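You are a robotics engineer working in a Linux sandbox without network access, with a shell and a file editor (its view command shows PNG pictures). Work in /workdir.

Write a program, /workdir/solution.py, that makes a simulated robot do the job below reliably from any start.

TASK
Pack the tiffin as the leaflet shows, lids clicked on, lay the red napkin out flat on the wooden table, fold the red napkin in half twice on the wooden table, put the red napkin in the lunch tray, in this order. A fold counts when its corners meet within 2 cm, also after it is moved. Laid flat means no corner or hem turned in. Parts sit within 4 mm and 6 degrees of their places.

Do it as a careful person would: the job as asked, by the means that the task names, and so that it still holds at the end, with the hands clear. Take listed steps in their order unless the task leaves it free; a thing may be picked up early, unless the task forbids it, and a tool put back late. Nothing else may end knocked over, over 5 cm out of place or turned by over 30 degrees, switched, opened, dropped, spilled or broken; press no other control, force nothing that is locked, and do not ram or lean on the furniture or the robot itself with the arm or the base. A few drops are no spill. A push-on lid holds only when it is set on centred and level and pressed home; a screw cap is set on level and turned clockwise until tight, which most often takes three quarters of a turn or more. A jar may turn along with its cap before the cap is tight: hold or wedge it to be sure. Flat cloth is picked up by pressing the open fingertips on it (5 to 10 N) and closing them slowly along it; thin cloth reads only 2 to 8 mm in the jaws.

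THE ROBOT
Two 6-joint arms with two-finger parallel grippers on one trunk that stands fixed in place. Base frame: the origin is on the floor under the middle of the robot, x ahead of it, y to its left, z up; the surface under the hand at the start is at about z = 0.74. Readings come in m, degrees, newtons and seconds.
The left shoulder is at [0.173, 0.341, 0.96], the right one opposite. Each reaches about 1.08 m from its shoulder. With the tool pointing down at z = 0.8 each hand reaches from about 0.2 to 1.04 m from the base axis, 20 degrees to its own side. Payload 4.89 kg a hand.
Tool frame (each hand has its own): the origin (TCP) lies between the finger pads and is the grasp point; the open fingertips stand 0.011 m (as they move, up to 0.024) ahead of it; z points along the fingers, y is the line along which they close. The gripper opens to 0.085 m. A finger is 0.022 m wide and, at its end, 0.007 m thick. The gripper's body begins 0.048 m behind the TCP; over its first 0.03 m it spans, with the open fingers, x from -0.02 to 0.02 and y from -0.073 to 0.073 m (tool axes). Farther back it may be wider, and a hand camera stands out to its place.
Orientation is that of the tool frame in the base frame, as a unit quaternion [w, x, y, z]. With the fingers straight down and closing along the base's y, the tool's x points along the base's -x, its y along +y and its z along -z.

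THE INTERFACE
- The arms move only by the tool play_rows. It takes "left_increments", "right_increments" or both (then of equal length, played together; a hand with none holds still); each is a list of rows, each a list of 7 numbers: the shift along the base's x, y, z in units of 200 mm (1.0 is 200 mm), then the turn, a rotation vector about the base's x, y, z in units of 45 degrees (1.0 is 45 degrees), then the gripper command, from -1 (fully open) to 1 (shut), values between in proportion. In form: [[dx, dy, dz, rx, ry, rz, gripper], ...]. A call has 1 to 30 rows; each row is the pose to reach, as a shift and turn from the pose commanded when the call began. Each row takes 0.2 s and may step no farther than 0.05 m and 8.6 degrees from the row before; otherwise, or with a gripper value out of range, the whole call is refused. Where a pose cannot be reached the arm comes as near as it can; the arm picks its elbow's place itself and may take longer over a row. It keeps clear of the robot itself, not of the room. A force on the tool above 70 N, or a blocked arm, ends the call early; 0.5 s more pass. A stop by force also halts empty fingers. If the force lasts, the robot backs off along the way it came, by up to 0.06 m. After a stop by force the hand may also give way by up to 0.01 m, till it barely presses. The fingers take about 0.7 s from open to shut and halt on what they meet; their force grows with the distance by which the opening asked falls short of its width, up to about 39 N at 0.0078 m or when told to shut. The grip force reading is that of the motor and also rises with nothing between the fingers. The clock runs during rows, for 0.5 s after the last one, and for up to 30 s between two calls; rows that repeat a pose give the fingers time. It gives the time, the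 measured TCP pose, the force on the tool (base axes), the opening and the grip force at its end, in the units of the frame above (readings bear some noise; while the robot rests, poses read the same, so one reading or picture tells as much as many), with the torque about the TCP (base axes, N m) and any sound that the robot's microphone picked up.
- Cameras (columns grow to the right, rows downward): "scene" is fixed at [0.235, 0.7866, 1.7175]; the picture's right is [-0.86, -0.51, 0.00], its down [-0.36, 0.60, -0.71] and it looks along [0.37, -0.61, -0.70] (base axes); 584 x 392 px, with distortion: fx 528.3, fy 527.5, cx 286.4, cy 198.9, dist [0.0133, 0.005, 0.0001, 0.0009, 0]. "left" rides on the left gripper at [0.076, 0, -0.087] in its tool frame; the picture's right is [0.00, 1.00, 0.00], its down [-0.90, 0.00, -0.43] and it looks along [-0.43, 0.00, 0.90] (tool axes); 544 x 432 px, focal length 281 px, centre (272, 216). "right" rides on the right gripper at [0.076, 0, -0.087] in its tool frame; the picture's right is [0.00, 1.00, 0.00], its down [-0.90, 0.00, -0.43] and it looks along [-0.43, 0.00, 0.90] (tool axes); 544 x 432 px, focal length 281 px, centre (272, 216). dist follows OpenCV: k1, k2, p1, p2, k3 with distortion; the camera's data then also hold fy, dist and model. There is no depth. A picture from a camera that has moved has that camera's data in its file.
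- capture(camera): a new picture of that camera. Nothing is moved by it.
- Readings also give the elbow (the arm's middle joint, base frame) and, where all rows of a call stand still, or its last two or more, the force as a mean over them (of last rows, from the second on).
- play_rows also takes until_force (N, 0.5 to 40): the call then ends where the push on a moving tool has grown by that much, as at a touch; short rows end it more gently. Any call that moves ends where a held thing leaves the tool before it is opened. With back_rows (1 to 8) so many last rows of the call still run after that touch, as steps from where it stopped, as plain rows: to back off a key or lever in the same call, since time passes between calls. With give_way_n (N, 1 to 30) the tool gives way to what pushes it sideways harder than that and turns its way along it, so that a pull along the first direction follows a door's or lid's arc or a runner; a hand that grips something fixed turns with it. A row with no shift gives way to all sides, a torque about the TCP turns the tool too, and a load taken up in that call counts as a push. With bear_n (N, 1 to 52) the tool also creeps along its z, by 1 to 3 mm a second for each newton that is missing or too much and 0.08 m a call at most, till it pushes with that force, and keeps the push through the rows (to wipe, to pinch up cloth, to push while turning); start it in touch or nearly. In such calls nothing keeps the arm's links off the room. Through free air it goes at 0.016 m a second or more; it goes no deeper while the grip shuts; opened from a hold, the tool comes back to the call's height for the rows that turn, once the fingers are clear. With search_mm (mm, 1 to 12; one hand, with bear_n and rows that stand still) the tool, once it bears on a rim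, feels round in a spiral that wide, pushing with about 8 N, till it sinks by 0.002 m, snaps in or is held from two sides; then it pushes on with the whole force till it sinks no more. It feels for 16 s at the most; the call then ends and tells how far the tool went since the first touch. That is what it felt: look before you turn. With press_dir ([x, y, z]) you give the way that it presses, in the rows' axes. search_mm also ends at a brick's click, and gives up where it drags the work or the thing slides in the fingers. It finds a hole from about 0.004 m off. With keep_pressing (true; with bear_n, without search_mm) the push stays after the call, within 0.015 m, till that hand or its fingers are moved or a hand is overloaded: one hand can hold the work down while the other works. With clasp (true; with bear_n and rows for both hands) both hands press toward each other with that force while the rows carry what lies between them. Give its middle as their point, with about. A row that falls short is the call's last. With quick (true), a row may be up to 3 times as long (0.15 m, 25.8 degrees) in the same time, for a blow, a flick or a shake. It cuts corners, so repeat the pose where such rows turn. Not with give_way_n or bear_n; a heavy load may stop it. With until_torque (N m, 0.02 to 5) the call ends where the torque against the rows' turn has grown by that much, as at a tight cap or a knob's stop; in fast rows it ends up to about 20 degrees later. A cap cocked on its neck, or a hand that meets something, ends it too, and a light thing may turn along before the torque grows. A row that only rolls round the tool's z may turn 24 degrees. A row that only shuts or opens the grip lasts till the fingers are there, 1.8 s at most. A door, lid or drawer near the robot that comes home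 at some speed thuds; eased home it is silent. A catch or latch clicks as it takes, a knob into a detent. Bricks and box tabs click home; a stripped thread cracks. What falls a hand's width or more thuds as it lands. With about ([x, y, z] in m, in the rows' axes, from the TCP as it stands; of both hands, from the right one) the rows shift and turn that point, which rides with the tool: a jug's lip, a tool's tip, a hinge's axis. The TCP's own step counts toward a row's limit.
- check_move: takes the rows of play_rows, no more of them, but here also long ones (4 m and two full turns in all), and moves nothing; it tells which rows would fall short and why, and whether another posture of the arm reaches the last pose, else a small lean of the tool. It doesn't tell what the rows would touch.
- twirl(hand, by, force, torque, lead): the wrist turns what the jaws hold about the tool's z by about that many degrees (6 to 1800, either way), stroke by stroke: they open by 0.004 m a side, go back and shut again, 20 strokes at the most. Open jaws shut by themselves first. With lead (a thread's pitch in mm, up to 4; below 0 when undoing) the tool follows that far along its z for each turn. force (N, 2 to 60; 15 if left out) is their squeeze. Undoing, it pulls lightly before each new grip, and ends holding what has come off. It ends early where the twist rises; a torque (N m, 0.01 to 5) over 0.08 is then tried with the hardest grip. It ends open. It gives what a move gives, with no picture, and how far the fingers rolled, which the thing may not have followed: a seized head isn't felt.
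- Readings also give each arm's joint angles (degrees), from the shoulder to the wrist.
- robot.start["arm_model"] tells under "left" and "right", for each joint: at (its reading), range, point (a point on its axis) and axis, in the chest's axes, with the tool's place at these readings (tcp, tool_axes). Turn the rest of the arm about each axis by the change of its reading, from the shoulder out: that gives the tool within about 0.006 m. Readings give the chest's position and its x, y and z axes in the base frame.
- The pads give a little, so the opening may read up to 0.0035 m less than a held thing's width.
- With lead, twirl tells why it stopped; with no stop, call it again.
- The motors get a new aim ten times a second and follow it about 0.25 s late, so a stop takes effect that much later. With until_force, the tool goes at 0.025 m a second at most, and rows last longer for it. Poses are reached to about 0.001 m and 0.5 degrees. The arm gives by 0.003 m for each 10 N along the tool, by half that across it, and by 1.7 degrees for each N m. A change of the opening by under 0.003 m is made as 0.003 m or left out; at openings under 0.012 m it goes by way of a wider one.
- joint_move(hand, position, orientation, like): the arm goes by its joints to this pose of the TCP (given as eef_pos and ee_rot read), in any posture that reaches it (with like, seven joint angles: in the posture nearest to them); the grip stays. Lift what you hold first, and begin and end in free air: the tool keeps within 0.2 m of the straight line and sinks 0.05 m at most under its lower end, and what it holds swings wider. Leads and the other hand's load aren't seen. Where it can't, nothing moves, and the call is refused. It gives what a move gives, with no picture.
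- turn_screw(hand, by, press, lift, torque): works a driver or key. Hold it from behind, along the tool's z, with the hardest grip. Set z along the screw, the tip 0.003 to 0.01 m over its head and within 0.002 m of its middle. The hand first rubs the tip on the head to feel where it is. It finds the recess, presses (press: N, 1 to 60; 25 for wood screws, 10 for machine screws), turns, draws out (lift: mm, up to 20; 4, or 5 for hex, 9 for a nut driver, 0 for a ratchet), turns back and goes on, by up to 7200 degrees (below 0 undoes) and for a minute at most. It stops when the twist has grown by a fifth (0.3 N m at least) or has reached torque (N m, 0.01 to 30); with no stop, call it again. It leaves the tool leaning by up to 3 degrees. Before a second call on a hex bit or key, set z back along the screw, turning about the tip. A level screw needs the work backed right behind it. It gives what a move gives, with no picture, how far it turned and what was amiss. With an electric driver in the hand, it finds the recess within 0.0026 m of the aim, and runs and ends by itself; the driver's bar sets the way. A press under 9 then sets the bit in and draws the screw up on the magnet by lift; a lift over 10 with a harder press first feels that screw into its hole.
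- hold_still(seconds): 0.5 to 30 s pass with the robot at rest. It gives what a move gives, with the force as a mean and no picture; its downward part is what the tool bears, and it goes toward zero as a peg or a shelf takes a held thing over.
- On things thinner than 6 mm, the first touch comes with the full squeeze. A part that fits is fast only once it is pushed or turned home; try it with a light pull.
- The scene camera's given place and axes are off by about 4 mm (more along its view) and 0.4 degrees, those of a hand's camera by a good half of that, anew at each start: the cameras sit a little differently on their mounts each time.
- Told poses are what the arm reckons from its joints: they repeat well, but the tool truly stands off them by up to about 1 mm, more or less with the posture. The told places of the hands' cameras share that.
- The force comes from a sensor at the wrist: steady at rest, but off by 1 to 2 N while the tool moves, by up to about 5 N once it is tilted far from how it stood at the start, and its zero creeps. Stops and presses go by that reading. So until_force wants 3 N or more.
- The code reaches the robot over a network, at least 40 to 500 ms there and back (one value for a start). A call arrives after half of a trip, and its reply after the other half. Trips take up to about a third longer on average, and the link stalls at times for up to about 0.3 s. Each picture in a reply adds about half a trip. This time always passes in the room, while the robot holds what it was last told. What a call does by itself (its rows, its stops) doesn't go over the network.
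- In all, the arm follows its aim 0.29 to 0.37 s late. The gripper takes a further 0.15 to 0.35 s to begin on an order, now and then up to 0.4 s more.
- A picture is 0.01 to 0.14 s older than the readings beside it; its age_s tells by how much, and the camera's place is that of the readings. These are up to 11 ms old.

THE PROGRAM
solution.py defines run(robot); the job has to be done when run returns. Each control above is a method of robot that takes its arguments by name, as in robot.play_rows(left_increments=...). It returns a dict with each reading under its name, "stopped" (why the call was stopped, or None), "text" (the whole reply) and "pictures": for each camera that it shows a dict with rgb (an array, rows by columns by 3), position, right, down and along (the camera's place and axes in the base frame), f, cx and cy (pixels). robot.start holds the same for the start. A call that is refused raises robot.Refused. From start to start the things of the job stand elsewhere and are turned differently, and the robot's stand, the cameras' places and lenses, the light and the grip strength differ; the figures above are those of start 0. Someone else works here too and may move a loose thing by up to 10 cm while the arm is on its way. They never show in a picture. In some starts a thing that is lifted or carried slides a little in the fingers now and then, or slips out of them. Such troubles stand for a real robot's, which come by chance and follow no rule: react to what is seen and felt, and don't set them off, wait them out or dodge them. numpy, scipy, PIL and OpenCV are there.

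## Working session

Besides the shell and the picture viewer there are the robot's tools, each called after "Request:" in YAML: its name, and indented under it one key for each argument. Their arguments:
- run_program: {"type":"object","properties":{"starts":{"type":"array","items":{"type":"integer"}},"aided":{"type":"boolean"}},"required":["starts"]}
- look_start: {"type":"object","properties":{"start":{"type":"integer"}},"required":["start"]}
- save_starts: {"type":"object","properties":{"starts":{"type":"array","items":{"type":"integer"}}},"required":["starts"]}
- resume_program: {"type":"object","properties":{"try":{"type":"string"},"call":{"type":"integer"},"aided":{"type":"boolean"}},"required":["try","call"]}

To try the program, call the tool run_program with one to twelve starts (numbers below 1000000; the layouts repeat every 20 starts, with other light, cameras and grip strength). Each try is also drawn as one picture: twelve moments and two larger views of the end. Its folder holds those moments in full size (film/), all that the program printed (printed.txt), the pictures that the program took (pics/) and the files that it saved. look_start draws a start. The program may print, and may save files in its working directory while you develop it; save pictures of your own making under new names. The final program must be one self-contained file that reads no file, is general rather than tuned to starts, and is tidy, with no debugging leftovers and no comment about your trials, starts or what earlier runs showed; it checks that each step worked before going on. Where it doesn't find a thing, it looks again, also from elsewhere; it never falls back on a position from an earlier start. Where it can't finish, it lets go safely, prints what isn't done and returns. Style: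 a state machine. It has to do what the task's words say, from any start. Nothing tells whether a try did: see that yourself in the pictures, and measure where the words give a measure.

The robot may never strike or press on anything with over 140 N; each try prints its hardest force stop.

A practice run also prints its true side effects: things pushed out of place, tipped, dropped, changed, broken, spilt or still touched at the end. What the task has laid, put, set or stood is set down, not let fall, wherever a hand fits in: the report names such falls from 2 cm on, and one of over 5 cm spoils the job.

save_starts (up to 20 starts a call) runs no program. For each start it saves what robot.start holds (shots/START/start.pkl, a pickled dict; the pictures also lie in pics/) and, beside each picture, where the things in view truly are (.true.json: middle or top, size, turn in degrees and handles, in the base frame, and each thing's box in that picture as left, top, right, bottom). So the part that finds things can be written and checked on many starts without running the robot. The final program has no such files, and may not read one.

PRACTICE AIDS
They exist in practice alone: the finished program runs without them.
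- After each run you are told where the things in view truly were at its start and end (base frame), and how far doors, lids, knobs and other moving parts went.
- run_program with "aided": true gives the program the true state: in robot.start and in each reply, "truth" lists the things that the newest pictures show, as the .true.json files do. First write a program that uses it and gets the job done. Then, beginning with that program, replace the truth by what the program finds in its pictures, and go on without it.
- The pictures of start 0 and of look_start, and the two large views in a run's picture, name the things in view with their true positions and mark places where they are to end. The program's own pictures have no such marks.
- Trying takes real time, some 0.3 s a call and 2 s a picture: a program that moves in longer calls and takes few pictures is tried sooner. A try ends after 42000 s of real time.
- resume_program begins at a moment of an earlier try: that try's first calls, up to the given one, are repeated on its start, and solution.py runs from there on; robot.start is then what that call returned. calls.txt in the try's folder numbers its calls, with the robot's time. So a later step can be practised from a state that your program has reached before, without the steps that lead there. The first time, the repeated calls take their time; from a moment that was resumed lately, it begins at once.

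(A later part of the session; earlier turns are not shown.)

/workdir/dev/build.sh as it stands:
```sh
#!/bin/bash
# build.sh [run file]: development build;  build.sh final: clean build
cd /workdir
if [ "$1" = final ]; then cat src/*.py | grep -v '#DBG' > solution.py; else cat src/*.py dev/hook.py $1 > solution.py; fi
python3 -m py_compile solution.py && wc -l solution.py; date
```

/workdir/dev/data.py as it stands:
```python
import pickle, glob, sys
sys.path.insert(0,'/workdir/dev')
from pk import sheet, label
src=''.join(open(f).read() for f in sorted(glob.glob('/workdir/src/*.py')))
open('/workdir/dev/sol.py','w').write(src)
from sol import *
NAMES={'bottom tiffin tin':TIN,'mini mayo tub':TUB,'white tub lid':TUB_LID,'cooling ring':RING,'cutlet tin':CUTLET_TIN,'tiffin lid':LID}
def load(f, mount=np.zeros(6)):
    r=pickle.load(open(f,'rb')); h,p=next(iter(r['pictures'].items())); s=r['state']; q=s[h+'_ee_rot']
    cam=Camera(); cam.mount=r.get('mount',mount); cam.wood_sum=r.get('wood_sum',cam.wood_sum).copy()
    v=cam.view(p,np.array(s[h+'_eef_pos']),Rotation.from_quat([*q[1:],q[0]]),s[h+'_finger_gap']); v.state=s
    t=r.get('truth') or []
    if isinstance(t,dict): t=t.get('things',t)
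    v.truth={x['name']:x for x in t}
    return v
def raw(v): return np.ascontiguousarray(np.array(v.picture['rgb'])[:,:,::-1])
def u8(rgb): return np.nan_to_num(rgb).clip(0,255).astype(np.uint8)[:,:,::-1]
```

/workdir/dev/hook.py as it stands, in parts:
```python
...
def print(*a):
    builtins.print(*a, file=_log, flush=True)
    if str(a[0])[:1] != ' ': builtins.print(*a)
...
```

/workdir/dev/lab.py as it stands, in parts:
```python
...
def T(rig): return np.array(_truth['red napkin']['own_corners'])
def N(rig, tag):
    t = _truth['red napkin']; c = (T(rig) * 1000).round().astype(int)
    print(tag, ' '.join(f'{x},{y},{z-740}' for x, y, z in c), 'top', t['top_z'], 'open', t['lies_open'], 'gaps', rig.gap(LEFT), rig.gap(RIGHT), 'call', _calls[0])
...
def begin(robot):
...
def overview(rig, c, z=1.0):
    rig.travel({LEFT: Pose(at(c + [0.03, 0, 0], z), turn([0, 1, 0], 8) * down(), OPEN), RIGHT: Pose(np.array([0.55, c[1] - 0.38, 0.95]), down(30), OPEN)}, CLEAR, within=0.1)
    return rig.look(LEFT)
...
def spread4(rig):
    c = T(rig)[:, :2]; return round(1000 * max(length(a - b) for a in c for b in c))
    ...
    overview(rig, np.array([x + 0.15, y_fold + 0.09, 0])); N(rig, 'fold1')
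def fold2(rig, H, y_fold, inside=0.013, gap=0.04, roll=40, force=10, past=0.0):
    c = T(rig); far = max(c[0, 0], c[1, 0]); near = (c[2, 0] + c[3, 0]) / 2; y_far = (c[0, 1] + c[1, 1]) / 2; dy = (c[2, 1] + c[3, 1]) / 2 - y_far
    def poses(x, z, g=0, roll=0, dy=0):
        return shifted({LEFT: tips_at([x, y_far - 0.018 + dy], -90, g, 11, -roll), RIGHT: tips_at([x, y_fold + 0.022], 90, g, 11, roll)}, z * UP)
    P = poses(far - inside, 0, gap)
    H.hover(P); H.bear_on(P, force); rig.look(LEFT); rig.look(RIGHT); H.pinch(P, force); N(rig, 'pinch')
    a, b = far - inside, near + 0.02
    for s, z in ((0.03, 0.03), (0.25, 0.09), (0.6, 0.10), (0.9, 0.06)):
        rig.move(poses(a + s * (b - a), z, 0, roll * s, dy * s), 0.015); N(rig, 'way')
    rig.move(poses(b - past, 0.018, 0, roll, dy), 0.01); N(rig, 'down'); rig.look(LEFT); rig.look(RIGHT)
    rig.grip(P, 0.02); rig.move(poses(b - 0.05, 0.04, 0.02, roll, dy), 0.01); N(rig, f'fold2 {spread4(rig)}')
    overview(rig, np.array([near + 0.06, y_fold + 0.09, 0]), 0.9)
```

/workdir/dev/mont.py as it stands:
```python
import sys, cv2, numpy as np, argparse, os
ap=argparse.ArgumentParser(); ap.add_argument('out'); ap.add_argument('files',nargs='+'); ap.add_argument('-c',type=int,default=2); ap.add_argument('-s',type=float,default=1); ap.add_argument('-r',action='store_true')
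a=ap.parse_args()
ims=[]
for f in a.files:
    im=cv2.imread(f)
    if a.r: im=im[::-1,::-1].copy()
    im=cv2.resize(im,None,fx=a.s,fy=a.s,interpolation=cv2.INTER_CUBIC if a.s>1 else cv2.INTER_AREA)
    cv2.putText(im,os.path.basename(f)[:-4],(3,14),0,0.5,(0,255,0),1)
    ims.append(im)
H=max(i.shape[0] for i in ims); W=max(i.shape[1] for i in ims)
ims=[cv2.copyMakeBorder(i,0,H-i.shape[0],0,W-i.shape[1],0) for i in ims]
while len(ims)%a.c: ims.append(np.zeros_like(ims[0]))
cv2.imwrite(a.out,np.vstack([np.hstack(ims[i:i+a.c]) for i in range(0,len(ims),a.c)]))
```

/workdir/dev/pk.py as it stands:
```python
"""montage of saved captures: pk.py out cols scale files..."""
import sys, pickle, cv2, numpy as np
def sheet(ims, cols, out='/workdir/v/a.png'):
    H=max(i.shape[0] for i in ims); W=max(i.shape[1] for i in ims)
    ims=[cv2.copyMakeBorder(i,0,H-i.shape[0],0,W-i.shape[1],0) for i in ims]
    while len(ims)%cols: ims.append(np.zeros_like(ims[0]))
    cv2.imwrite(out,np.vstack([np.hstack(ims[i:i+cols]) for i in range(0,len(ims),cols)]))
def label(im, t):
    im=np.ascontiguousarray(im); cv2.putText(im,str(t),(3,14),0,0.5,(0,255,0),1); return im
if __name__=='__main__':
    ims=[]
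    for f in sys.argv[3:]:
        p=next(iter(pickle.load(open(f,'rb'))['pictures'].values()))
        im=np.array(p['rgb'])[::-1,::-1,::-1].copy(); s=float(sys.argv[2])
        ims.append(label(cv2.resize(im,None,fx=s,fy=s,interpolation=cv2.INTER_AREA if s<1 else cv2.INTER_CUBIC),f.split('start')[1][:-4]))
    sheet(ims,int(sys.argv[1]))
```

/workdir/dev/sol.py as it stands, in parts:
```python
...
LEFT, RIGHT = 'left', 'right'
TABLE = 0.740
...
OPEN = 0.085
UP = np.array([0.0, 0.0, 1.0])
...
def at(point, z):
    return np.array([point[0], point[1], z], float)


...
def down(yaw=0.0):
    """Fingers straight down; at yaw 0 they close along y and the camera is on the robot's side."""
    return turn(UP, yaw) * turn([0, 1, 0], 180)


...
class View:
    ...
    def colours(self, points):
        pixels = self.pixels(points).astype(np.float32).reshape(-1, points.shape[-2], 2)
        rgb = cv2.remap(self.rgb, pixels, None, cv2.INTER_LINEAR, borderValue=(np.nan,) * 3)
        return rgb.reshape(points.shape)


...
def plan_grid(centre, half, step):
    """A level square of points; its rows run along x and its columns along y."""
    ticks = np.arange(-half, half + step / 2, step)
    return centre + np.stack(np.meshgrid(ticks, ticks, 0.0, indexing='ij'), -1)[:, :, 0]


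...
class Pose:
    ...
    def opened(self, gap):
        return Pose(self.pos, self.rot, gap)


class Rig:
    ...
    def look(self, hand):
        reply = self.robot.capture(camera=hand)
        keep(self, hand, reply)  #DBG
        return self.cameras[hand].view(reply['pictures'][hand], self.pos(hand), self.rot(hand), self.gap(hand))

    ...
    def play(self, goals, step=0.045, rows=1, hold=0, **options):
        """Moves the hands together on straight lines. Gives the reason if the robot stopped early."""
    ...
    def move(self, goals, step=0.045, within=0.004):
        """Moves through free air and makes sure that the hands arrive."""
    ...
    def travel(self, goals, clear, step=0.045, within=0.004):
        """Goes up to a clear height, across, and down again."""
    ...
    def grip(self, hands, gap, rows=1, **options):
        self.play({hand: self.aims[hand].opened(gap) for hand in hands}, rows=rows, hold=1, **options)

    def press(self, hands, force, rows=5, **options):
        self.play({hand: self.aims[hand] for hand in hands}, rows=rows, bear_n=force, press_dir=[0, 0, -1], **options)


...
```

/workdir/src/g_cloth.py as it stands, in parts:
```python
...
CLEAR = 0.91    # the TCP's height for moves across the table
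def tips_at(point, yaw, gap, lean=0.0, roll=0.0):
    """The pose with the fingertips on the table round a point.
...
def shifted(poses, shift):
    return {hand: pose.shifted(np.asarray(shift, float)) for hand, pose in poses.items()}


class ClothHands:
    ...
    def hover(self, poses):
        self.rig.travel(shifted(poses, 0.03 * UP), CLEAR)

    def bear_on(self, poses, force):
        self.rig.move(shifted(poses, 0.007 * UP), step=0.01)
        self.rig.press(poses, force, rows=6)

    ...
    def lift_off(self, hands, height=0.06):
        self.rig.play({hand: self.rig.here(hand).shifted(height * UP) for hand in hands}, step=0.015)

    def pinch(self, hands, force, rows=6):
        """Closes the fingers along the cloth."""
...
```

```bash
cd /workdir; python3 dev/mont.py v/a.png $(ls runs/037_start0/pics/*.png | tail -6) -c 3 -s 0.8; grep -A14 "^fold1" runs/037_start0/log.txt | cut -c1-130; sed -n 61,64p runs/037_start0/calls.txt
```

```text
fold1 877,76,5 861,69,11 517,74,1 527,81,6 top 0.757 open 0.51 gaps 0.0851 0.0848 call 18
      t=126.1 l p=[0.8636, 0.059, 0.9097] e=[-0.  0. -0.] F=[-0.4, -0.5, -0.4] g=0.0403/0.1    
      t=126.1 r p=[0.8643, -0.0779, 0.91] e=[ 0. -1.  0.] F=[-0.6, -0.8, -0.9] g=0.0403/0.0    
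      t=128.3 l p=[0.8638, 0.059, 0.795] e=[-0.  0. -0.] F=[0.4, -0.3, -0.1] g=0.0403/0.0    
      t=128.3 r p=[0.8645, -0.0776, 0.7953] e=[ 1. -0. -0.] F=[0.2, -0.6, -0.1] g=0.0403/0.2    
      t=129.7 l p=[0.8639, 0.0593, 0.772] e=[-0.  0. -0.] F=[0.1, -0.3, 0.2] g=0.0403/0.2    
      t=129.7 r p=[0.8647, -0.0775, 0.773] e=[ 1. -0.  1.] F=[-0.1, 0.1, 0.8] g=0.0403/0.0    
      t=131.6 l p=[0.8646, 0.0591, 0.7647] e=[ 1.  0. -8.] F=[-0.6, 0.2, 10.9] g=0.0406/1.7 {'bear_n': 10}   
      t=131.6 r p=[0.8639, -0.0775, 0.7652] e=[-0. -0. -7.] F=[-2.4, 0.6, 10.7] g=0.0413/1.7 {'bear_n': 10}   
  pic 4 left
  pic 5 right
      t=134.4 l p=[0.864, 0.0592, 0.7668] e=[-1.  0.  2.] F=[-1.3, -0.5, 9.5] g=0.0134/1.2 {'bear_n': 10}   
      t=134.4 r p=[0.8648, -0.0775, 0.7674] e=[1. 0. 2.] F=[-2.8, -1.1, 10.9] g=0.0131/2.0 {'bear_n': 10}   
      t=140.3 l p=[0.8639, 0.0591, 0.7669] e=[-0. -0.  0.] F=[-0.5, -0.7, 2.4] g=0.0026/5.5 {'bear_n': 3}   
      t=140.3 r p=[0.8641, -0.0777, 0.7673] e=[-1. -0. -0.] F=[0.3, -0.3, 3.0] g=0.0026/38.8 {'bear_n': 3}   
61 122.2 s capture
62 126.1 s play_rows
63 128.3 s play_rows
64 129.7 s play_rows
```

View /workdir/v/a.png

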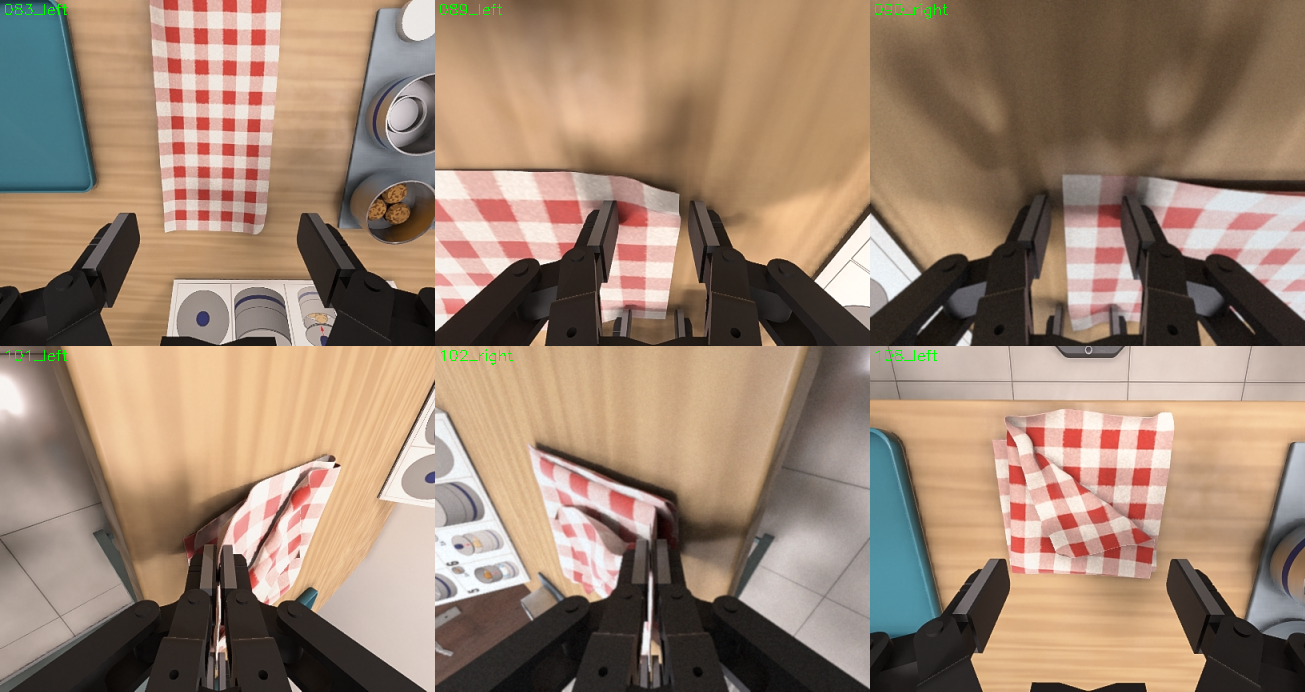

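```bash
cd /workdir; python3 - <<'E'
s=open('dev/lab.py').read()
s=s[:s.index('def fold2')]+'''def fold2(rig, H, y_fold, inside=0.019, gap=0.05, roll=40, force=10, past=0.0, side=0.024, leans=(2, 20), roll0=-2, end=0.035):
    c = T(rig); far = max(c[0, 0], c[1, 0]); near = (c[2, 0] + c[3, 0]) / 2; y_far = max(c[0, 1], c[1, 1]); dy = max(c[2, 1], c[3, 1]) - y_far
    def poses(x, z, g=0, roll=0, dy=0):
        return shifted({LEFT: tips_at([x, y_far - side + dy], -90, g, leans[0], -roll), RIGHT: tips_at([x, y_fold + 0.022 + dy], 90, g, leans[1], roll)}, z * UP)
    P = poses(far - inside, 0, gap, roll0)
    H.hover(P); H.bear_on(P, force); rig.look(LEFT); N(rig, 'press')
    rig.grip(P, 0.025, rows=4, bear_n=force, press_dir=[0, 0, -1]); rig.look(LEFT); N(rig, 'half')
    H.pinch(P, force, 2); N(rig, 'pinch'); rig.look(LEFT)
    c = T(rig); near = (c[2, 0] + c[3, 0]) / 2
    a, b = far - inside, near + end
    for s, z in ((0.03, 0.03), (0.25, 0.09), (0.6, 0.10), (0.9, 0.06)):
        rig.move(poses(a + s * (b - a), z, 0, roll * s, dy * s), 0.015); N(rig, 'way')
    rig.move(poses(b - past, 0.018, 0, roll, dy), 0.01); N(rig, 'down'); rig.look(LEFT); rig.look(RIGHT)
    rig.grip(P, 0.02); rig.move(poses(b - 0.05, 0.04, 0.02, roll, dy), 0.01); N(rig, f'fold2 {spread4(rig)}')
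    overview(rig, np.array([near + 0.06, y_fold + 0.09, 0]), 0.9)
'''
open('dev/lab.py','w').write(s)
E
cat > dev/x.py <<'E'
def run(robot):
    rig, H = begin(robot)
    fold2(rig, H, -0.095)
E
dev/build.sh "dev/lab.py dev/x.py"
```

```text
1148 solution.py
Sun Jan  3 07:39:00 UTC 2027
```

Request:
resume_program:
  try: "037_start0"
  call: 61
  aided: true

```text
start 0: the program ran to its end; ended at 156 s after 22 calls; force stops 0; side effects: none; picture: runs/038_start0/film.png
truly, at the start (base frame, m): bottom tiffin tin middle [0.676, 0.269, 0.771], turned -90.0 degrees; mini mayo tub middle [0.575, 0.343, 0.762], turned 104.0 degrees; cooling ring middle [0.681, 0.401, 0.758], turned -90.0 degrees; cutlet tin middle [0.814, 0.269, 0.773], turned -90.0 degrees; white tub lid middle [0.556, 0.26, 0.755], turned -48.0 degrees; tiffin lid middle [0.814, 0.399, 0.765], turned -90.0 degrees; red napkin middle [0.734, 0.007, 0.754], its own corners [[0.901, 0.091, 0.741], [0.894, -0.089, 0.744], [0.569, -0.078, 0.741], [0.573, 0.087, 0.742]], 40% lying open; wooden table top [0.892, 0.005, 0.74], turned -90.0 degrees; lunch tray top [0.665, -0.324, 0.744], turned -89.0 degrees; lunch tray middle [0.665, -0.324, 0.749], turned -89.0 degrees
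truly, at the end (base frame, m): bottom tiffin tin middle [0.676, 0.269, 0.771], turned -90.0 degrees; mini mayo tub middle [0.575, 0.343, 0.762], turned 104.0 degrees; cooling ring middle [0.681, 0.401, 0.758], turned -90.0 degrees; cutlet tin middle [0.814, 0.269, 0.773], turned -90.0 degrees; white tub lid middle [0.556, 0.26, 0.755], turned -48.0 degrees; tiffin lid middle [0.814, 0.399, 0.765], turned -90.0 degrees; red napkin middle [0.628, -0.005, 0.744], its own corners [[0.551, 0.078, 0.76], [0.559, 0.074, 0.748], [0.541, 0.07, 0.741], [0.552, 0.078, 0.742]], 25% lying open; wooden table top [0.892, 0.005, 0.74], turned -90.0 degrees; lunch tray top [0.665, -0.324, 0.744], turned -89.0 degrees; lunch tray middle [0.665, -0.324, 0.749], turned -89.0 degrees; tiffin board middle [0.706, 0.333, 0.744], turned -90.0 degrees
press 877,75,8 861,69,11 517,74,1 527,81,6 top 0.757 open 0.51 gaps 0.0509 0.0509 call 5
half 870,66,7 862,65,12 529,73,1 539,79,6 top 0.761 open 0.49 gaps 0.0243 0.0237 call 7
pinch 859,75,14 860,62,16 541,70,1 552,77,6 top 0.769 open 0.45 gaps 0.0026 0.0032 call 9
way 848,77,42 849,63,44 541,70,1 552,77,6 top 0.797 open 0.44 gaps 0.0026 0.0032 call 11
way 786,78,103 787,64,105 541,70,1 552,77,6 top 0.858 open 0.36 gaps 0.0026 0.0032 call 12
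way 686,79,112 687,66,114 541,70,1 552,77,6 top 0.866 open 0.29 gaps 0.0026 0.0032 call 13
way 601,81,72 601,67,74 541,70,1 552,77,6 top 0.824 open 0.24 gaps 0.0026 0.0032 call 14
down 573,81,30 573,68,32 541,70,1 552,77,6 top 0.781 open 0.25 gaps 0.0026 0.0032 call 15
fold2 18 551,78,20 559,74,8 541,70,1 552,78,2 top 0.767 open 0.25 gaps 0.0205 0.0198 call 19
```

```bash
cd /workdir; d=$(ls -d runs/* | tail -1); python3 dev/mont.py v/a.png $(ls $d/pics/*.png | tail -6) -c 3 -s 0.8
```

```text
(no output)
```

View /workdir/v/a.png

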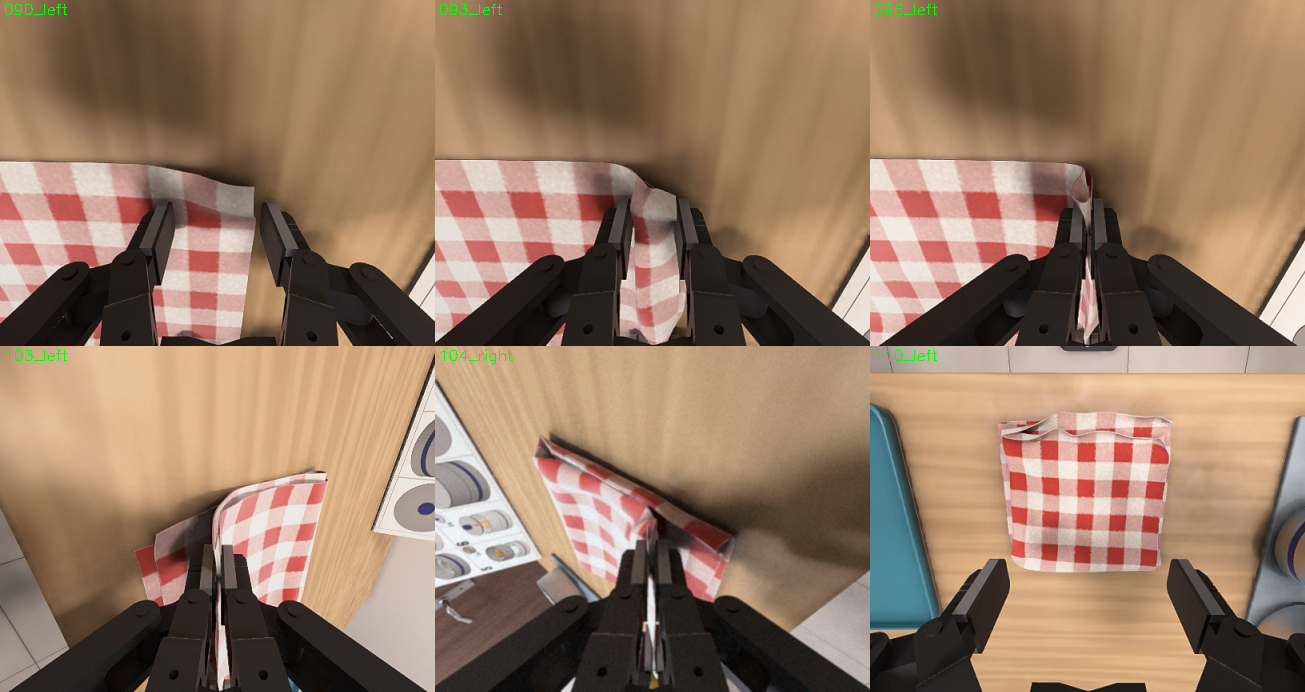

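```bash
cd /workdir; cat >> dev/lab.py <<'E'
def iron2(rig, H):
    c = T(rig); near = c[2:, 0].mean(); y = c[:, 1].mean()
    def poses(x, z): return shifted({LEFT: tips_at([x, y - 0.012], -90, 0, 8), RIGHT: tips_at([x, y - 0.152], 90, 0, 12)}, z * UP)
    H.hover(poses(near + 0.05, 0)); rig.move(poses(near + 0.05, 0.009), 0.01); rig.move(poses(near + 0.012, 0.007), 0.006); N(rig, 'wiped')
    rig.press([LEFT, RIGHT], 6, rows=8); rig.move(poses(near + 0.012, 0.04), 0.01); N(rig, f'ironed {spread4(rig)}')
    overview(rig, np.array([near + 0.06, y - 0.085, 0]), 0.9)
def transfer(rig, H, tray, gap=0.05, inside=0.018, height=0.035, force=10):
    box = np.array(_truth['red napkin']['corners']); x = box[:, 0].mean(); y = np.sort(box[:, 1])[:2].mean()
    P = {RIGHT: tips_at([x, y + inside], 0, gap, 0, -3)}
    rig.travel({LEFT: Pose(np.array([0.55, 0.3, 1.0]), down(), OPEN)}, CLEAR)
    H.hover(P); H.bear_on(P, force); rig.look(RIGHT); H.pinch(P, force); N(rig, f'pinch {spread4(rig)}'); rig.look(RIGHT)
    rig.move({RIGHT: tips_at([x, y], 0, 0).shifted(height * UP)}, 0.01); N(rig, f'up {spread4(rig)}')
    end = np.array([tray[0], tray[1] - 0.065])
    for s in (0.3, 0.6, 0.92):
        rig.move({RIGHT: tips_at([x, y] + s * (end - [x, y]), 0, 0).shifted(height * UP)}, 0.01); N(rig, f'way {spread4(rig)}')
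    rig.move({RIGHT: tips_at(end, 0, 0).shifted(0.012 * UP)}, 0.01); rig.look(RIGHT)
    rig.grip(P, 0.035); H.lift_off(P); N(rig, f'tray {spread4(rig)}')
    rig.move({RIGHT: Pose(np.array([tray[0], tray[1], 0.9]), down(), OPEN)}); rig.look(RIGHT)
E
cat > dev/x.py <<'E'
def run(robot):
    rig, H = begin(robot)
    iron2(rig, H)
    transfer(rig, H, (0.665, -0.324))
E
dev/build.sh "dev/lab.py dev/x.py"; cat > dev/last.sh <<'E'
#!/bin/bash
cd /workdir; d=$(ls -d runs/* | tail -1); python3 dev/mont.py v/a.png $(ls $d/pics/*.png | tail -$1) -c ${2:-3} -s ${3:-0.8}
E
chmod +x dev/last.sh
```

```text
1167 solution.py
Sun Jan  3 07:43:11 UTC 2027
```

Request:
resume_program:
  try: "038_start0"
  call: 83
  aided: true

```text
start 0: the program ran to its end; ended at 203 s after 29 calls; force stops 0; side effects: none; picture: runs/039_start0/film.png
truly, at the start (base frame, m): bottom tiffin tin middle [0.676, 0.269, 0.771], turned -90.0 degrees; mini mayo tub middle [0.575, 0.343, 0.762], turned 104.0 degrees; cooling ring middle [0.681, 0.401, 0.758], turned -90.0 degrees; cutlet tin middle [0.814, 0.269, 0.773], turned -90.0 degrees; white tub lid middle [0.556, 0.26, 0.755], turned -48.0 degrees; tiffin lid middle [0.814, 0.399, 0.765], turned -90.0 degrees; red napkin middle [0.734, 0.007, 0.754], its own corners [[0.901, 0.091, 0.741], [0.894, -0.089, 0.744], [0.569, -0.078, 0.741], [0.573, 0.087, 0.742]], 40% lying open; wooden table top [0.892, 0.005, 0.74], turned -90.0 degrees; lunch tray top [0.665, -0.324, 0.744], turned -89.0 degrees; lunch tray middle [0.665, -0.324, 0.749], turned -89.0 degrees
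truly, at the end (base frame, m): bottom tiffin tin middle [0.676, 0.269, 0.771], turned -90.0 degrees; mini mayo tub middle [0.575, 0.343, 0.762], turned 104.0 degrees; cooling ring middle [0.681, 0.401, 0.758], turned -90.0 degrees; cutlet tin middle [0.814, 0.269, 0.773], turned -90.0 degrees; white tub lid middle [0.556, 0.26, 0.755], turned -48.0 degrees; tiffin lid middle [0.814, 0.399, 0.765], turned -90.0 degrees; red napkin middle [0.658, -0.292, 0.749], its own corners [[0.589, -0.219, 0.765], [0.605, -0.239, 0.749], [0.653, -0.151, 0.741], [0.662, -0.158, 0.745]], 30% lying open; wooden table top [0.892, 0.005, 0.74], turned -90.0 degrees; lunch tray top [0.665, -0.324, 0.744], turned -89.0 degrees; lunch tray middle [0.665, -0.324, 0.749], turned -89.0 degrees; tiffin board middle [0.706, 0.333, 0.744], turned -90.0 degrees
wiped 539,84,13 556,77,3 541,72,1 552,79,1 top 0.762 open 0.26 gaps 0.0 0.0 call 5
ironed 17 537,83,15 553,78,33 541,72,1 552,80,2 top 0.781 open 0.26 gaps 0.0 0.0 call 7
pinch 29 534,106,13 545,82,3 538,77,1 550,84,1 top 0.772 open 0.26 gaps 0.0851 0.0019 call 18
up 29 528,83,11 544,59,3 543,73,1 555,79,2 top 0.791 open 0.25 gaps 0.0851 0.0019 call 20
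way 83 548,-8,16 561,-33,4 587,40,1 601,40,6 top 0.793 open 0.27 gaps 0.0851 0.0019 call 21
way 96 569,-97,16 582,-121,3 620,-37,1 633,-40,6 top 0.793 open 0.29 gaps 0.0851 0.0019 call 22
way 94 592,-207,39 605,-221,16 649,-139,1 659,-144,1 top 0.792 open 0.28 gaps 0.0851 0.0019 call 23
tray 100 589,-219,25 605,-239,9 653,-151,1 662,-158,5 top 0.766 open 0.3 gaps 0.0851 0.0349 call 27
```

```bash
/workdir/dev/last.sh 5
```

```text
(no output)
```

View /workdir/v/a.png

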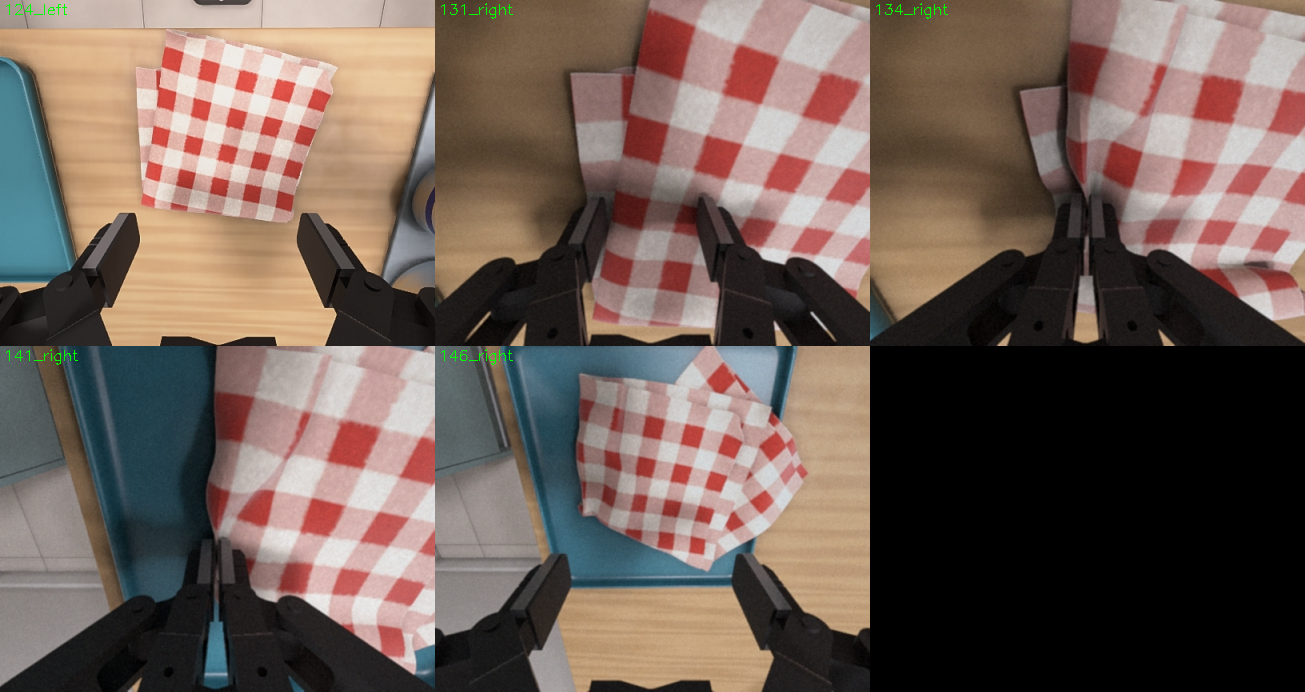

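```bash
cd /workdir; sed -i 's/tips_at(\[x, y - 0.012\], -90, 0, 8), RIGHT: tips_at(\[x, y - 0.152\], 90, 0, 12)/tips_at([x, y - 0.012], -90, 0.014, 8), RIGHT: tips_at([x, y - 0.152], 90, 0.014, 12)/' dev/lab.py; cat >> dev/lab.py <<'E'
def spin(rig, H, force=6):
    c = np.array(_truth['red napkin']['centre'])
    rig.travel({LEFT: Pose(np.array([0.55, 0.3, 1.0]), down(), OPEN)}, CLEAR)
    P = {RIGHT: tips_at(c, 45, 0.08)}
    H.hover(P); H.bear_on(P, force); N(rig, 'press')
    rig.play({RIGHT: Pose(rig.aims[RIGHT].pos + [0.035, 0, 0], down(-45), 0.08)}, rows=24, bear_n=force, press_dir=[0, 0, -1])
    H.lift_off(P); N(rig, f'spun {spread4(rig)}')
    rig.move({RIGHT: Pose(at(c, 0.9), down(), OPEN)}); rig.look(RIGHT)
E
cat > dev/x.py <<'E'
def run(robot):
    rig, H = begin(robot)
    iron2(rig, H)
    spin(rig, H)
    transfer(rig, H, (0.665, -0.324))
E
dev/build.sh "dev/lab.py dev/x.py"
```

```text
1176 solution.py
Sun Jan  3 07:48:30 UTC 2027
```

Request:
resume_program:
  try: "038_start0"
  call: 83
  aided: true

```text
start 0: the program ran to its end; ended at 223 s after 39 calls; force stops 0; side effects: none; picture: runs/040_start0/film.png
truly, at the start (base frame, m): bottom tiffin tin middle [0.676, 0.269, 0.771], turned -90.0 degrees; mini mayo tub middle [0.575, 0.343, 0.762], turned 104.0 degrees; cooling ring middle [0.681, 0.401, 0.758], turned -90.0 degrees; cutlet tin middle [0.814, 0.269, 0.773], turned -90.0 degrees; white tub lid middle [0.556, 0.26, 0.755], turned -48.0 degrees; tiffin lid middle [0.814, 0.399, 0.765], turned -90.0 degrees; red napkin middle [0.734, 0.007, 0.754], its own corners [[0.901, 0.091, 0.741], [0.894, -0.089, 0.744], [0.569, -0.078, 0.741], [0.573, 0.087, 0.742]], 40% lying open; wooden table top [0.892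, 0.005, 0.74], turned -90.0 degrees; lunch tray top [0.665, -0.324, 0.744], turned -89.0 degrees; lunch tray middle [0.665, -0.324, 0.749], turned -89.0 degrees
truly, at the end (base frame, m): bottom tiffin tin middle [0.676, 0.269, 0.771], turned -90.0 degrees; mini mayo tub middle [0.575, 0.343, 0.762], turned 104.0 degrees; cooling ring middle [0.681, 0.401, 0.758], turned -90.0 degrees; cutlet tin middle [0.814, 0.269, 0.773], turned -90.0 degrees; white tub lid middle [0.556, 0.26, 0.755], turned -48.0 degrees; tiffin lid middle [0.814, 0.399, 0.765], turned -90.0 degrees; red napkin middle [0.66, -0.325, 0.748], its own corners [[0.742, -0.243, 0.76], [0.744, -0.269, 0.748], [0.733, -0.224, 0.745], [0.739, -0.242, 0.747]], 26% lying open; wooden table top [0.892, 0.005, 0.74], turned -90.0 degrees; lunch tray top [0.665, -0.324, 0.744], turned -89.0 degrees; lunch tray middle [0.665, -0.324, 0.749], turned -89.0 degrees; tiffin board middle [0.706, 0.333, 0.744], turned -90.0 degrees
wiped 537,86,13 553,77,3 539,74,1 551,81,1 top 0.762 open 0.26 gaps 0.0144 0.0134 call 5
ironed 17 536,85,15 552,79,5 539,74,1 551,81,2 top 0.763 open 0.26 gaps 0.0144 0.0134 call 7
press 535,84,15 552,79,5 539,74,1 551,81,3 top 0.763 open 0.26 gaps 0.0851 0.0797 call 15
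spun 18 743,75,15 738,58,5 733,71,1 740,59,3 top 0.763 open 0.26 gaps 0.0851 0.0794 call 17
pinch 34 741,64,16 739,35,4 731,68,1 738,56,3 top 0.77 open 0.23 gaps 0.0851 0.0029 call 28
up 37 736,40,16 734,12,4 728,49,1 735,36,3 top 0.802 open 0.22 gaps 0.0851 0.0029 call 30
way 39 736,-45,17 735,-74,4 726,-36,1 734,-49,3 top 0.802 open 0.22 gaps 0.0851 0.0029 call 31
way 43 741,-133,16 740,-161,4 731,-119,1 739,-134,3 top 0.803 open 0.23 gaps 0.0851 0.0029 call 32
way 46 742,-226,20 742,-253,8 733,-208,5 739,-225,7 top 0.803 open 0.24 gaps 0.0851 0.0029 call 33
tray 46 742,-243,20 744,-269,8 733,-224,5 739,-242,7 top 0.772 open 0.26 gaps 0.0851 0.0349 call 37
```

```bash
/workdir/dev/last.sh 6
```

```text
(no output)
```

View /workdir/v/a.png

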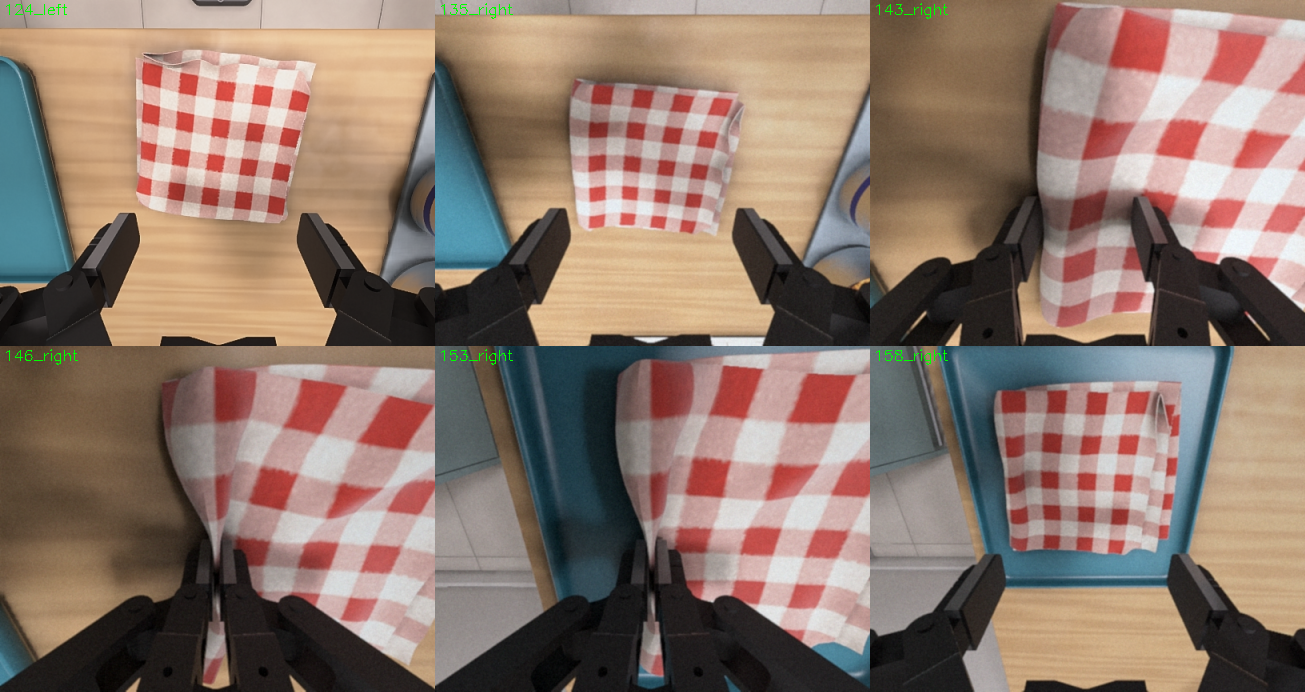

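```bash
cd /workdir; sed -n 99,104p runs/040_start0/calls.txt; python3 - <<'E'
s=open('dev/lab.py').read()
s=s.replace("height=0.035, force=10):","height=0.035, force=10, roll=0, last=3):").replace("0, gap, 0, -3)}","0, gap, 0, roll)}")
s=s.replace("rig.look(RIGHT); H.pinch(P, force); N(rig, f'pinch {spread4(rig)}'); rig.look(RIGHT)","""rig.look(RIGHT)
    for g in (0.03, 0.014, 0.0):
        a = rig.aims[RIGHT]
        rig.play({RIGHT: a.shifted([0, (a.gap - max(g, 0.005)) / 2, 0]).opened(g)}, rows=6, hold=2, bear_n=force if g else last, press_dir=[0, 0, -1]); N(rig, f'pinch {spread4(rig)}'); rig.look(RIGHT)""")
open('dev/lab.py','w').write(s)
E
cat > dev/x.py <<'E'
def run(robot):
    rig, H = begin(robot); N(rig, 'start')
    transfer(rig, H, (0.665, -0.324), force=20, last=20)
E
dev/build.sh "dev/lab.py dev/x.py"
```

```text
99 188.4 s play_rows
100 189.9 s play_rows
101 192.5 s play_rows
102 192.6 s capture
103 193.5 s play_rows
104 194.5 s play_rows
1177 solution.py
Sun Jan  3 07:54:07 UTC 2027
```

Request:
resume_program:
  try: "040_start0"
  call: 102
  aided: true

```text
start 0: the program ran to its end; ended at 227 s after 24 calls; force stops 0; side effects: none; picture: runs/041_start0/film.png
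truly, at the start (base frame, m): bottom tiffin tin middle [0.676, 0.269, 0.771], turned -90.0 degrees; mini mayo tub middle [0.575, 0.343, 0.762], turned 104.0 degrees; cooling ring middle [0.681, 0.401, 0.758], turned -90.0 degrees; cutlet tin middle [0.814, 0.269, 0.773], turned -90.0 degrees; white tub lid middle [0.556, 0.26, 0.755], turned -48.0 degrees; tiffin lid middle [0.814, 0.399, 0.765], turned -90.0 degrees; red napkin middle [0.734, 0.007, 0.754], its own corners [[0.901, 0.091, 0.741], [0.894, -0.089, 0.744], [0.569, -0.078, 0.741], [0.573, 0.087, 0.742]], 40% lying open; wooden table top [0.892, 0.005, 0.74], turned -90.0 degrees; lunch tray top [0.665, -0.324, 0.744], turned -89.0 degrees; lunch tray middle [0.665, -0.324, 0.749], turned -89.0 degrees
truly, at the end (base frame, m): bottom tiffin tin middle [0.676, 0.269, 0.771], turned -90.0 degrees; mini mayo tub middle [0.575, 0.343, 0.762], turned 104.0 degrees; cooling ring middle [0.681, 0.401, 0.758], turned -90.0 degrees; cutlet tin middle [0.814, 0.269, 0.773], turned -90.0 degrees; white tub lid middle [0.556, 0.26, 0.755], turned -48.0 degrees; tiffin lid middle [0.814, 0.399, 0.765], turned -90.0 degrees; red napkin middle [0.656, -0.331, 0.749], its own corners [[0.743, -0.248, 0.76], [0.738, -0.269, 0.748], [0.734, -0.242, 0.745], [0.741, -0.257, 0.746]], 25% lying open; wooden table top [0.892, 0.005, 0.74], turned -90.0 degrees; lunch tray top [0.665, -0.324, 0.744], turned -89.0 degrees; lunch tray middle [0.665, -0.324, 0.749], turned -89.0 degrees; tiffin board middle [0.706, 0.333, 0.744], turned -90.0 degrees
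start 743,75,15 738,58,5 733,71,1 740,59,3 top 0.763 open 0.26 gaps 0.0851 0.0851 call 0
pinch 18 745,63,15 740,46,5 734,60,1 741,48,3 top 0.769 open 0.24 gaps 0.0851 0.0323 call 8
pinch 18 749,61,15 744,44,4 737,60,1 744,46,3 top 0.775 open 0.22 gaps 0.0851 0.016 call 10
pinch 18 753,63,15 747,46,4 741,62,1 747,48,3 top 0.778 open 0.22 gaps 0.0851 0.0029 call 12
up 20 735,35,15 728,16,4 724,35,1 732,22,3 top 0.809 open 0.21 gaps 0.0851 0.0029 call 15
way 21 734,-50,15 728,-70,4 723,-50,1 731,-64,3 top 0.809 open 0.21 gaps 0.0851 0.0029 call 16
way 22 740,-136,15 733,-156,4 729,-134,1 737,-147,1 top 0.81 open 0.21 gaps 0.0851 0.0029 call 17
way 25 742,-232,20 737,-252,8 732,-227,5 740,-242,6 top 0.81 open 0.21 gaps 0.0851 0.0029 call 18
tray 27 743,-248,20 738,-269,8 734,-242,5 741,-257,6 top 0.778 open 0.25 gaps 0.0851 0.0349 call 22
```

```bash
/workdir/dev/last.sh 6 3 0.7
```

```text
(no output)
```

View /workdir/v/a.png

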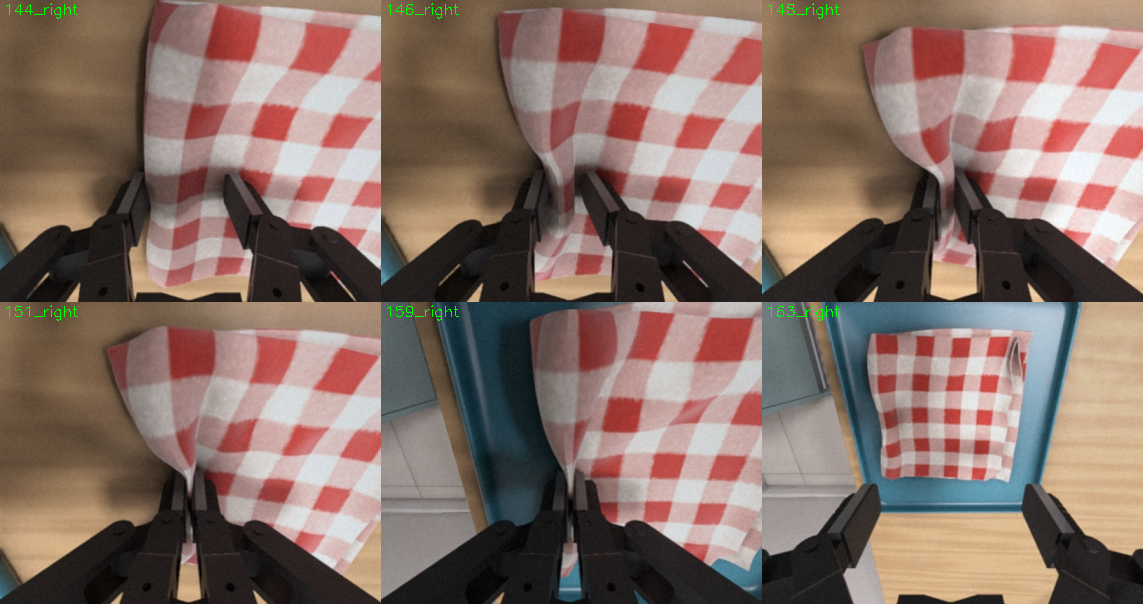

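```bash
cd /workdir/dev; grep -l "slipped" ../runs/02[1-5]*/printed.txt; grep -l "not between\|no longer" ../runs/02[1-5]*/printed.txt; python3 - <<'E'
from data import *
ims=[]
for d in sorted(glob.glob('../runs/020*')):
    v=load(d+'/cap_napkin.pkl'); c=np.array(v.truth['red napkin']['centre'])
    g=plan_grid(at(c,TABLE),0.32,0.0025)
    rgb=v.colours(g); r,gg,b=np.moveaxis(rgb,-1,0)
    w=(gg-b)/(gg+b+20)
    ims.append(label(u8(rgb)[::-1,::-1],d[12:]))
    ims.append(cv2.applyColorMap(np.nan_to_num((w+0.05)*1000).clip(0,255).astype(np.uint8)[::-1,::-1],cv2.COLORMAP_JET))
sheet(ims,6)
E
```

```text
../runs/022_start28/printed.txt
../runs/023_start0/printed.txt
../runs/024_start24/printed.txt
../runs/024_start31/printed.txt
../runs/024_start32/printed.txt
../runs/024_start39/printed.txt
../runs/021_start0/printed.txt
../runs/021_start23/printed.txt
../runs/021_start24/printed.txt
../runs/021_start31/printed.txt
../runs/021_start35/printed.txt
../runs/022_start0/printed.txt
../runs/022_start24/printed.txt
../runs/022_start28/printed.txt
../runs/022_start30/printed.txt
../runs/022_start31/printed.txt
../runs/022_start36/printed.txt
../runs/023_start29/printed.txt
../runs/024_start0/printed.txt
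../runs/024_start24/printed.txt
../runs/024_start26/printed.txt
../runs/024_start32/printed.txt
../runs/024_start36/printed.txt
```

View /workdir/v/a.png

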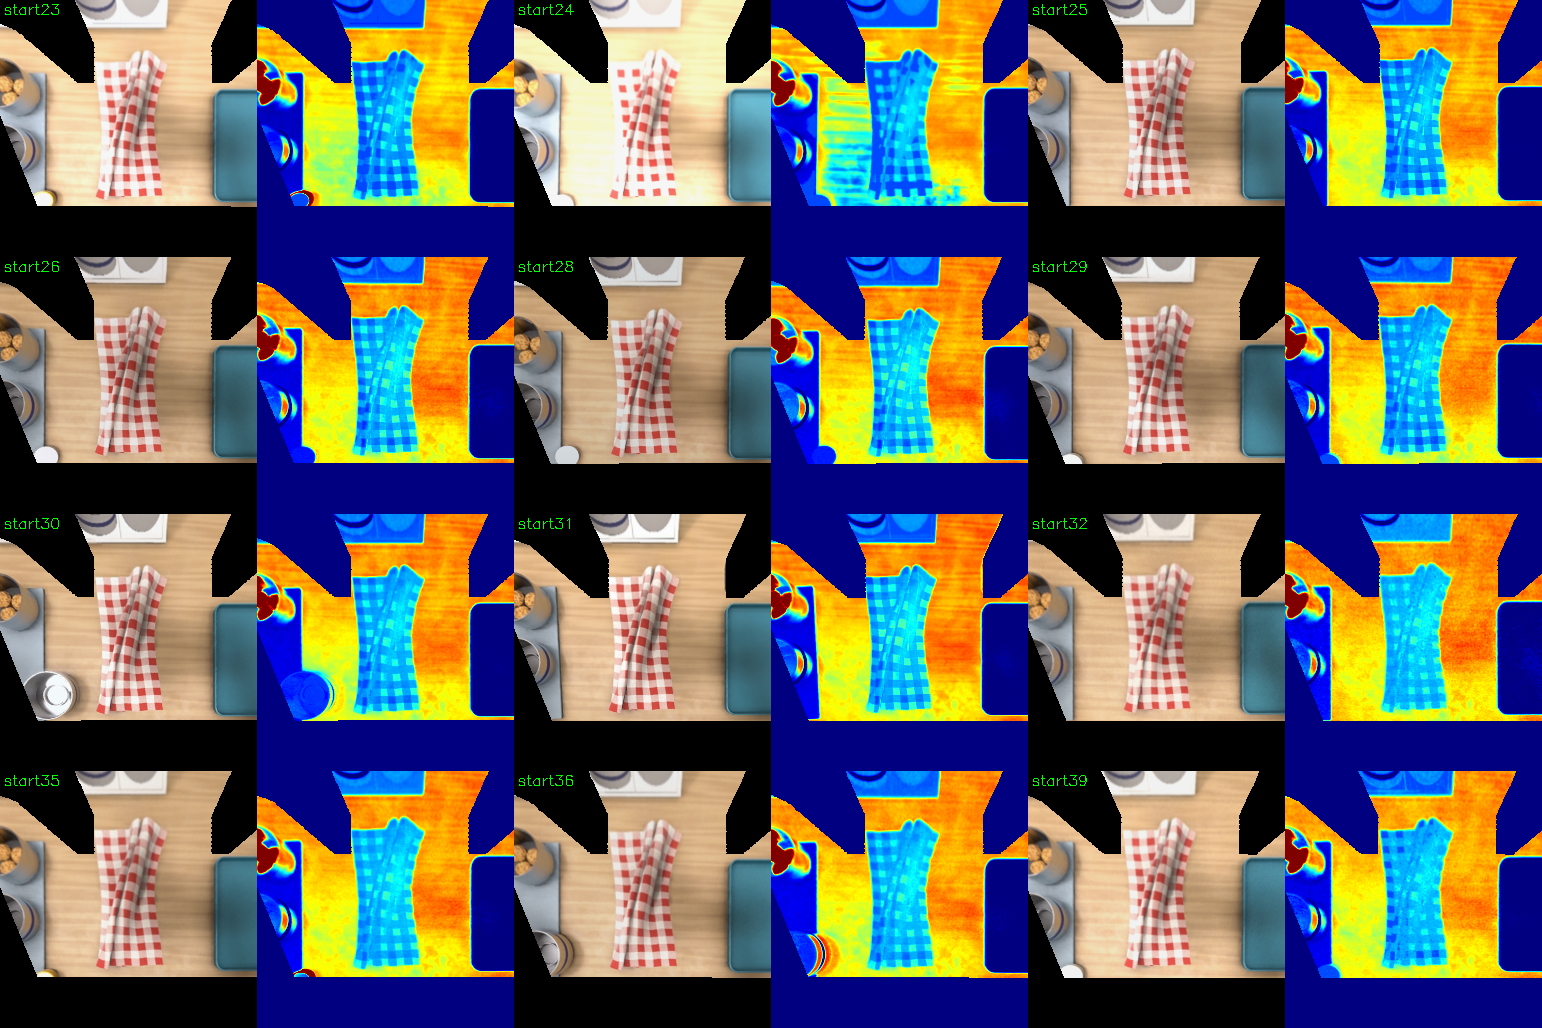

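```bash
cd /workdir/dev; python3 - <<'E'
from data import *
def wood(im):
    c=np.asarray(im,float).reshape(-1,3); r,g,b=c.T
    w=c[(r>100)&(g>0.68*r)&(g<=r+2)&(b>0.35*r)&(b<0.9*g)]
    return np.percentile(w,80,axis=0).astype(int)
for s in range(20):
    S=pickle.load(open(f'../shots/{s}/start.pkl','rb'))
    print(s,[tuple(int(x) for x in wood(S['pictures'][k]['rgb'])) for k in ('left','right')], end='; ')
ims=[]
for s in (24,23):
  for n in ('napkin','surveyL','surveyR'):
    ims.append(raw(load(f'../runs/020_start{s}/cap_{n}.pkl'))[::-1,::-1])
sheet([cv2.resize(i,None,fx=.8,fy=.8) for i in ims],3)
E
```

```text
0 [(221, 181, 137), (212, 181, 145)]; 1 [(193, 155, 117), (255, 205, 157)]; 2 [(241, 193, 148), (218, 176, 133)]; 3 [(201, 163, 127), (247, 202, 158)]; 4 [(232, 196, 157), (255, 216, 171)]; 5 [(214, 179, 143), (235, 195, 157)]; 6 [(213, 168, 126), (254, 203, 153)]; 7 [(236, 197, 149), (252, 214, 165)]; 8 [(211, 175, 136), (206, 170, 132)]; 9 [(177, 148, 120), (250, 212, 178)]; 10 [(230, 195, 149), (206, 167, 126)]; 11 [(190, 162, 126), (214, 187, 149)]; 12 [(217, 182, 149), (231, 197, 162)]; 13 [(219, 178, 133), (244, 202, 150)]; 14 [(226, 190, 152), (237, 202, 161)]; 15 [(238, 196, 149), (231, 185, 142)]; 16 [(249, 202, 157), (255, 223, 173)]; 17 [(241, 203, 167), (235, 199, 162)]; 18 [(250, 215, 181), (206, 178, 147)]; 19 [(217, 182, 146), (237, 196, 153)]; 
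```

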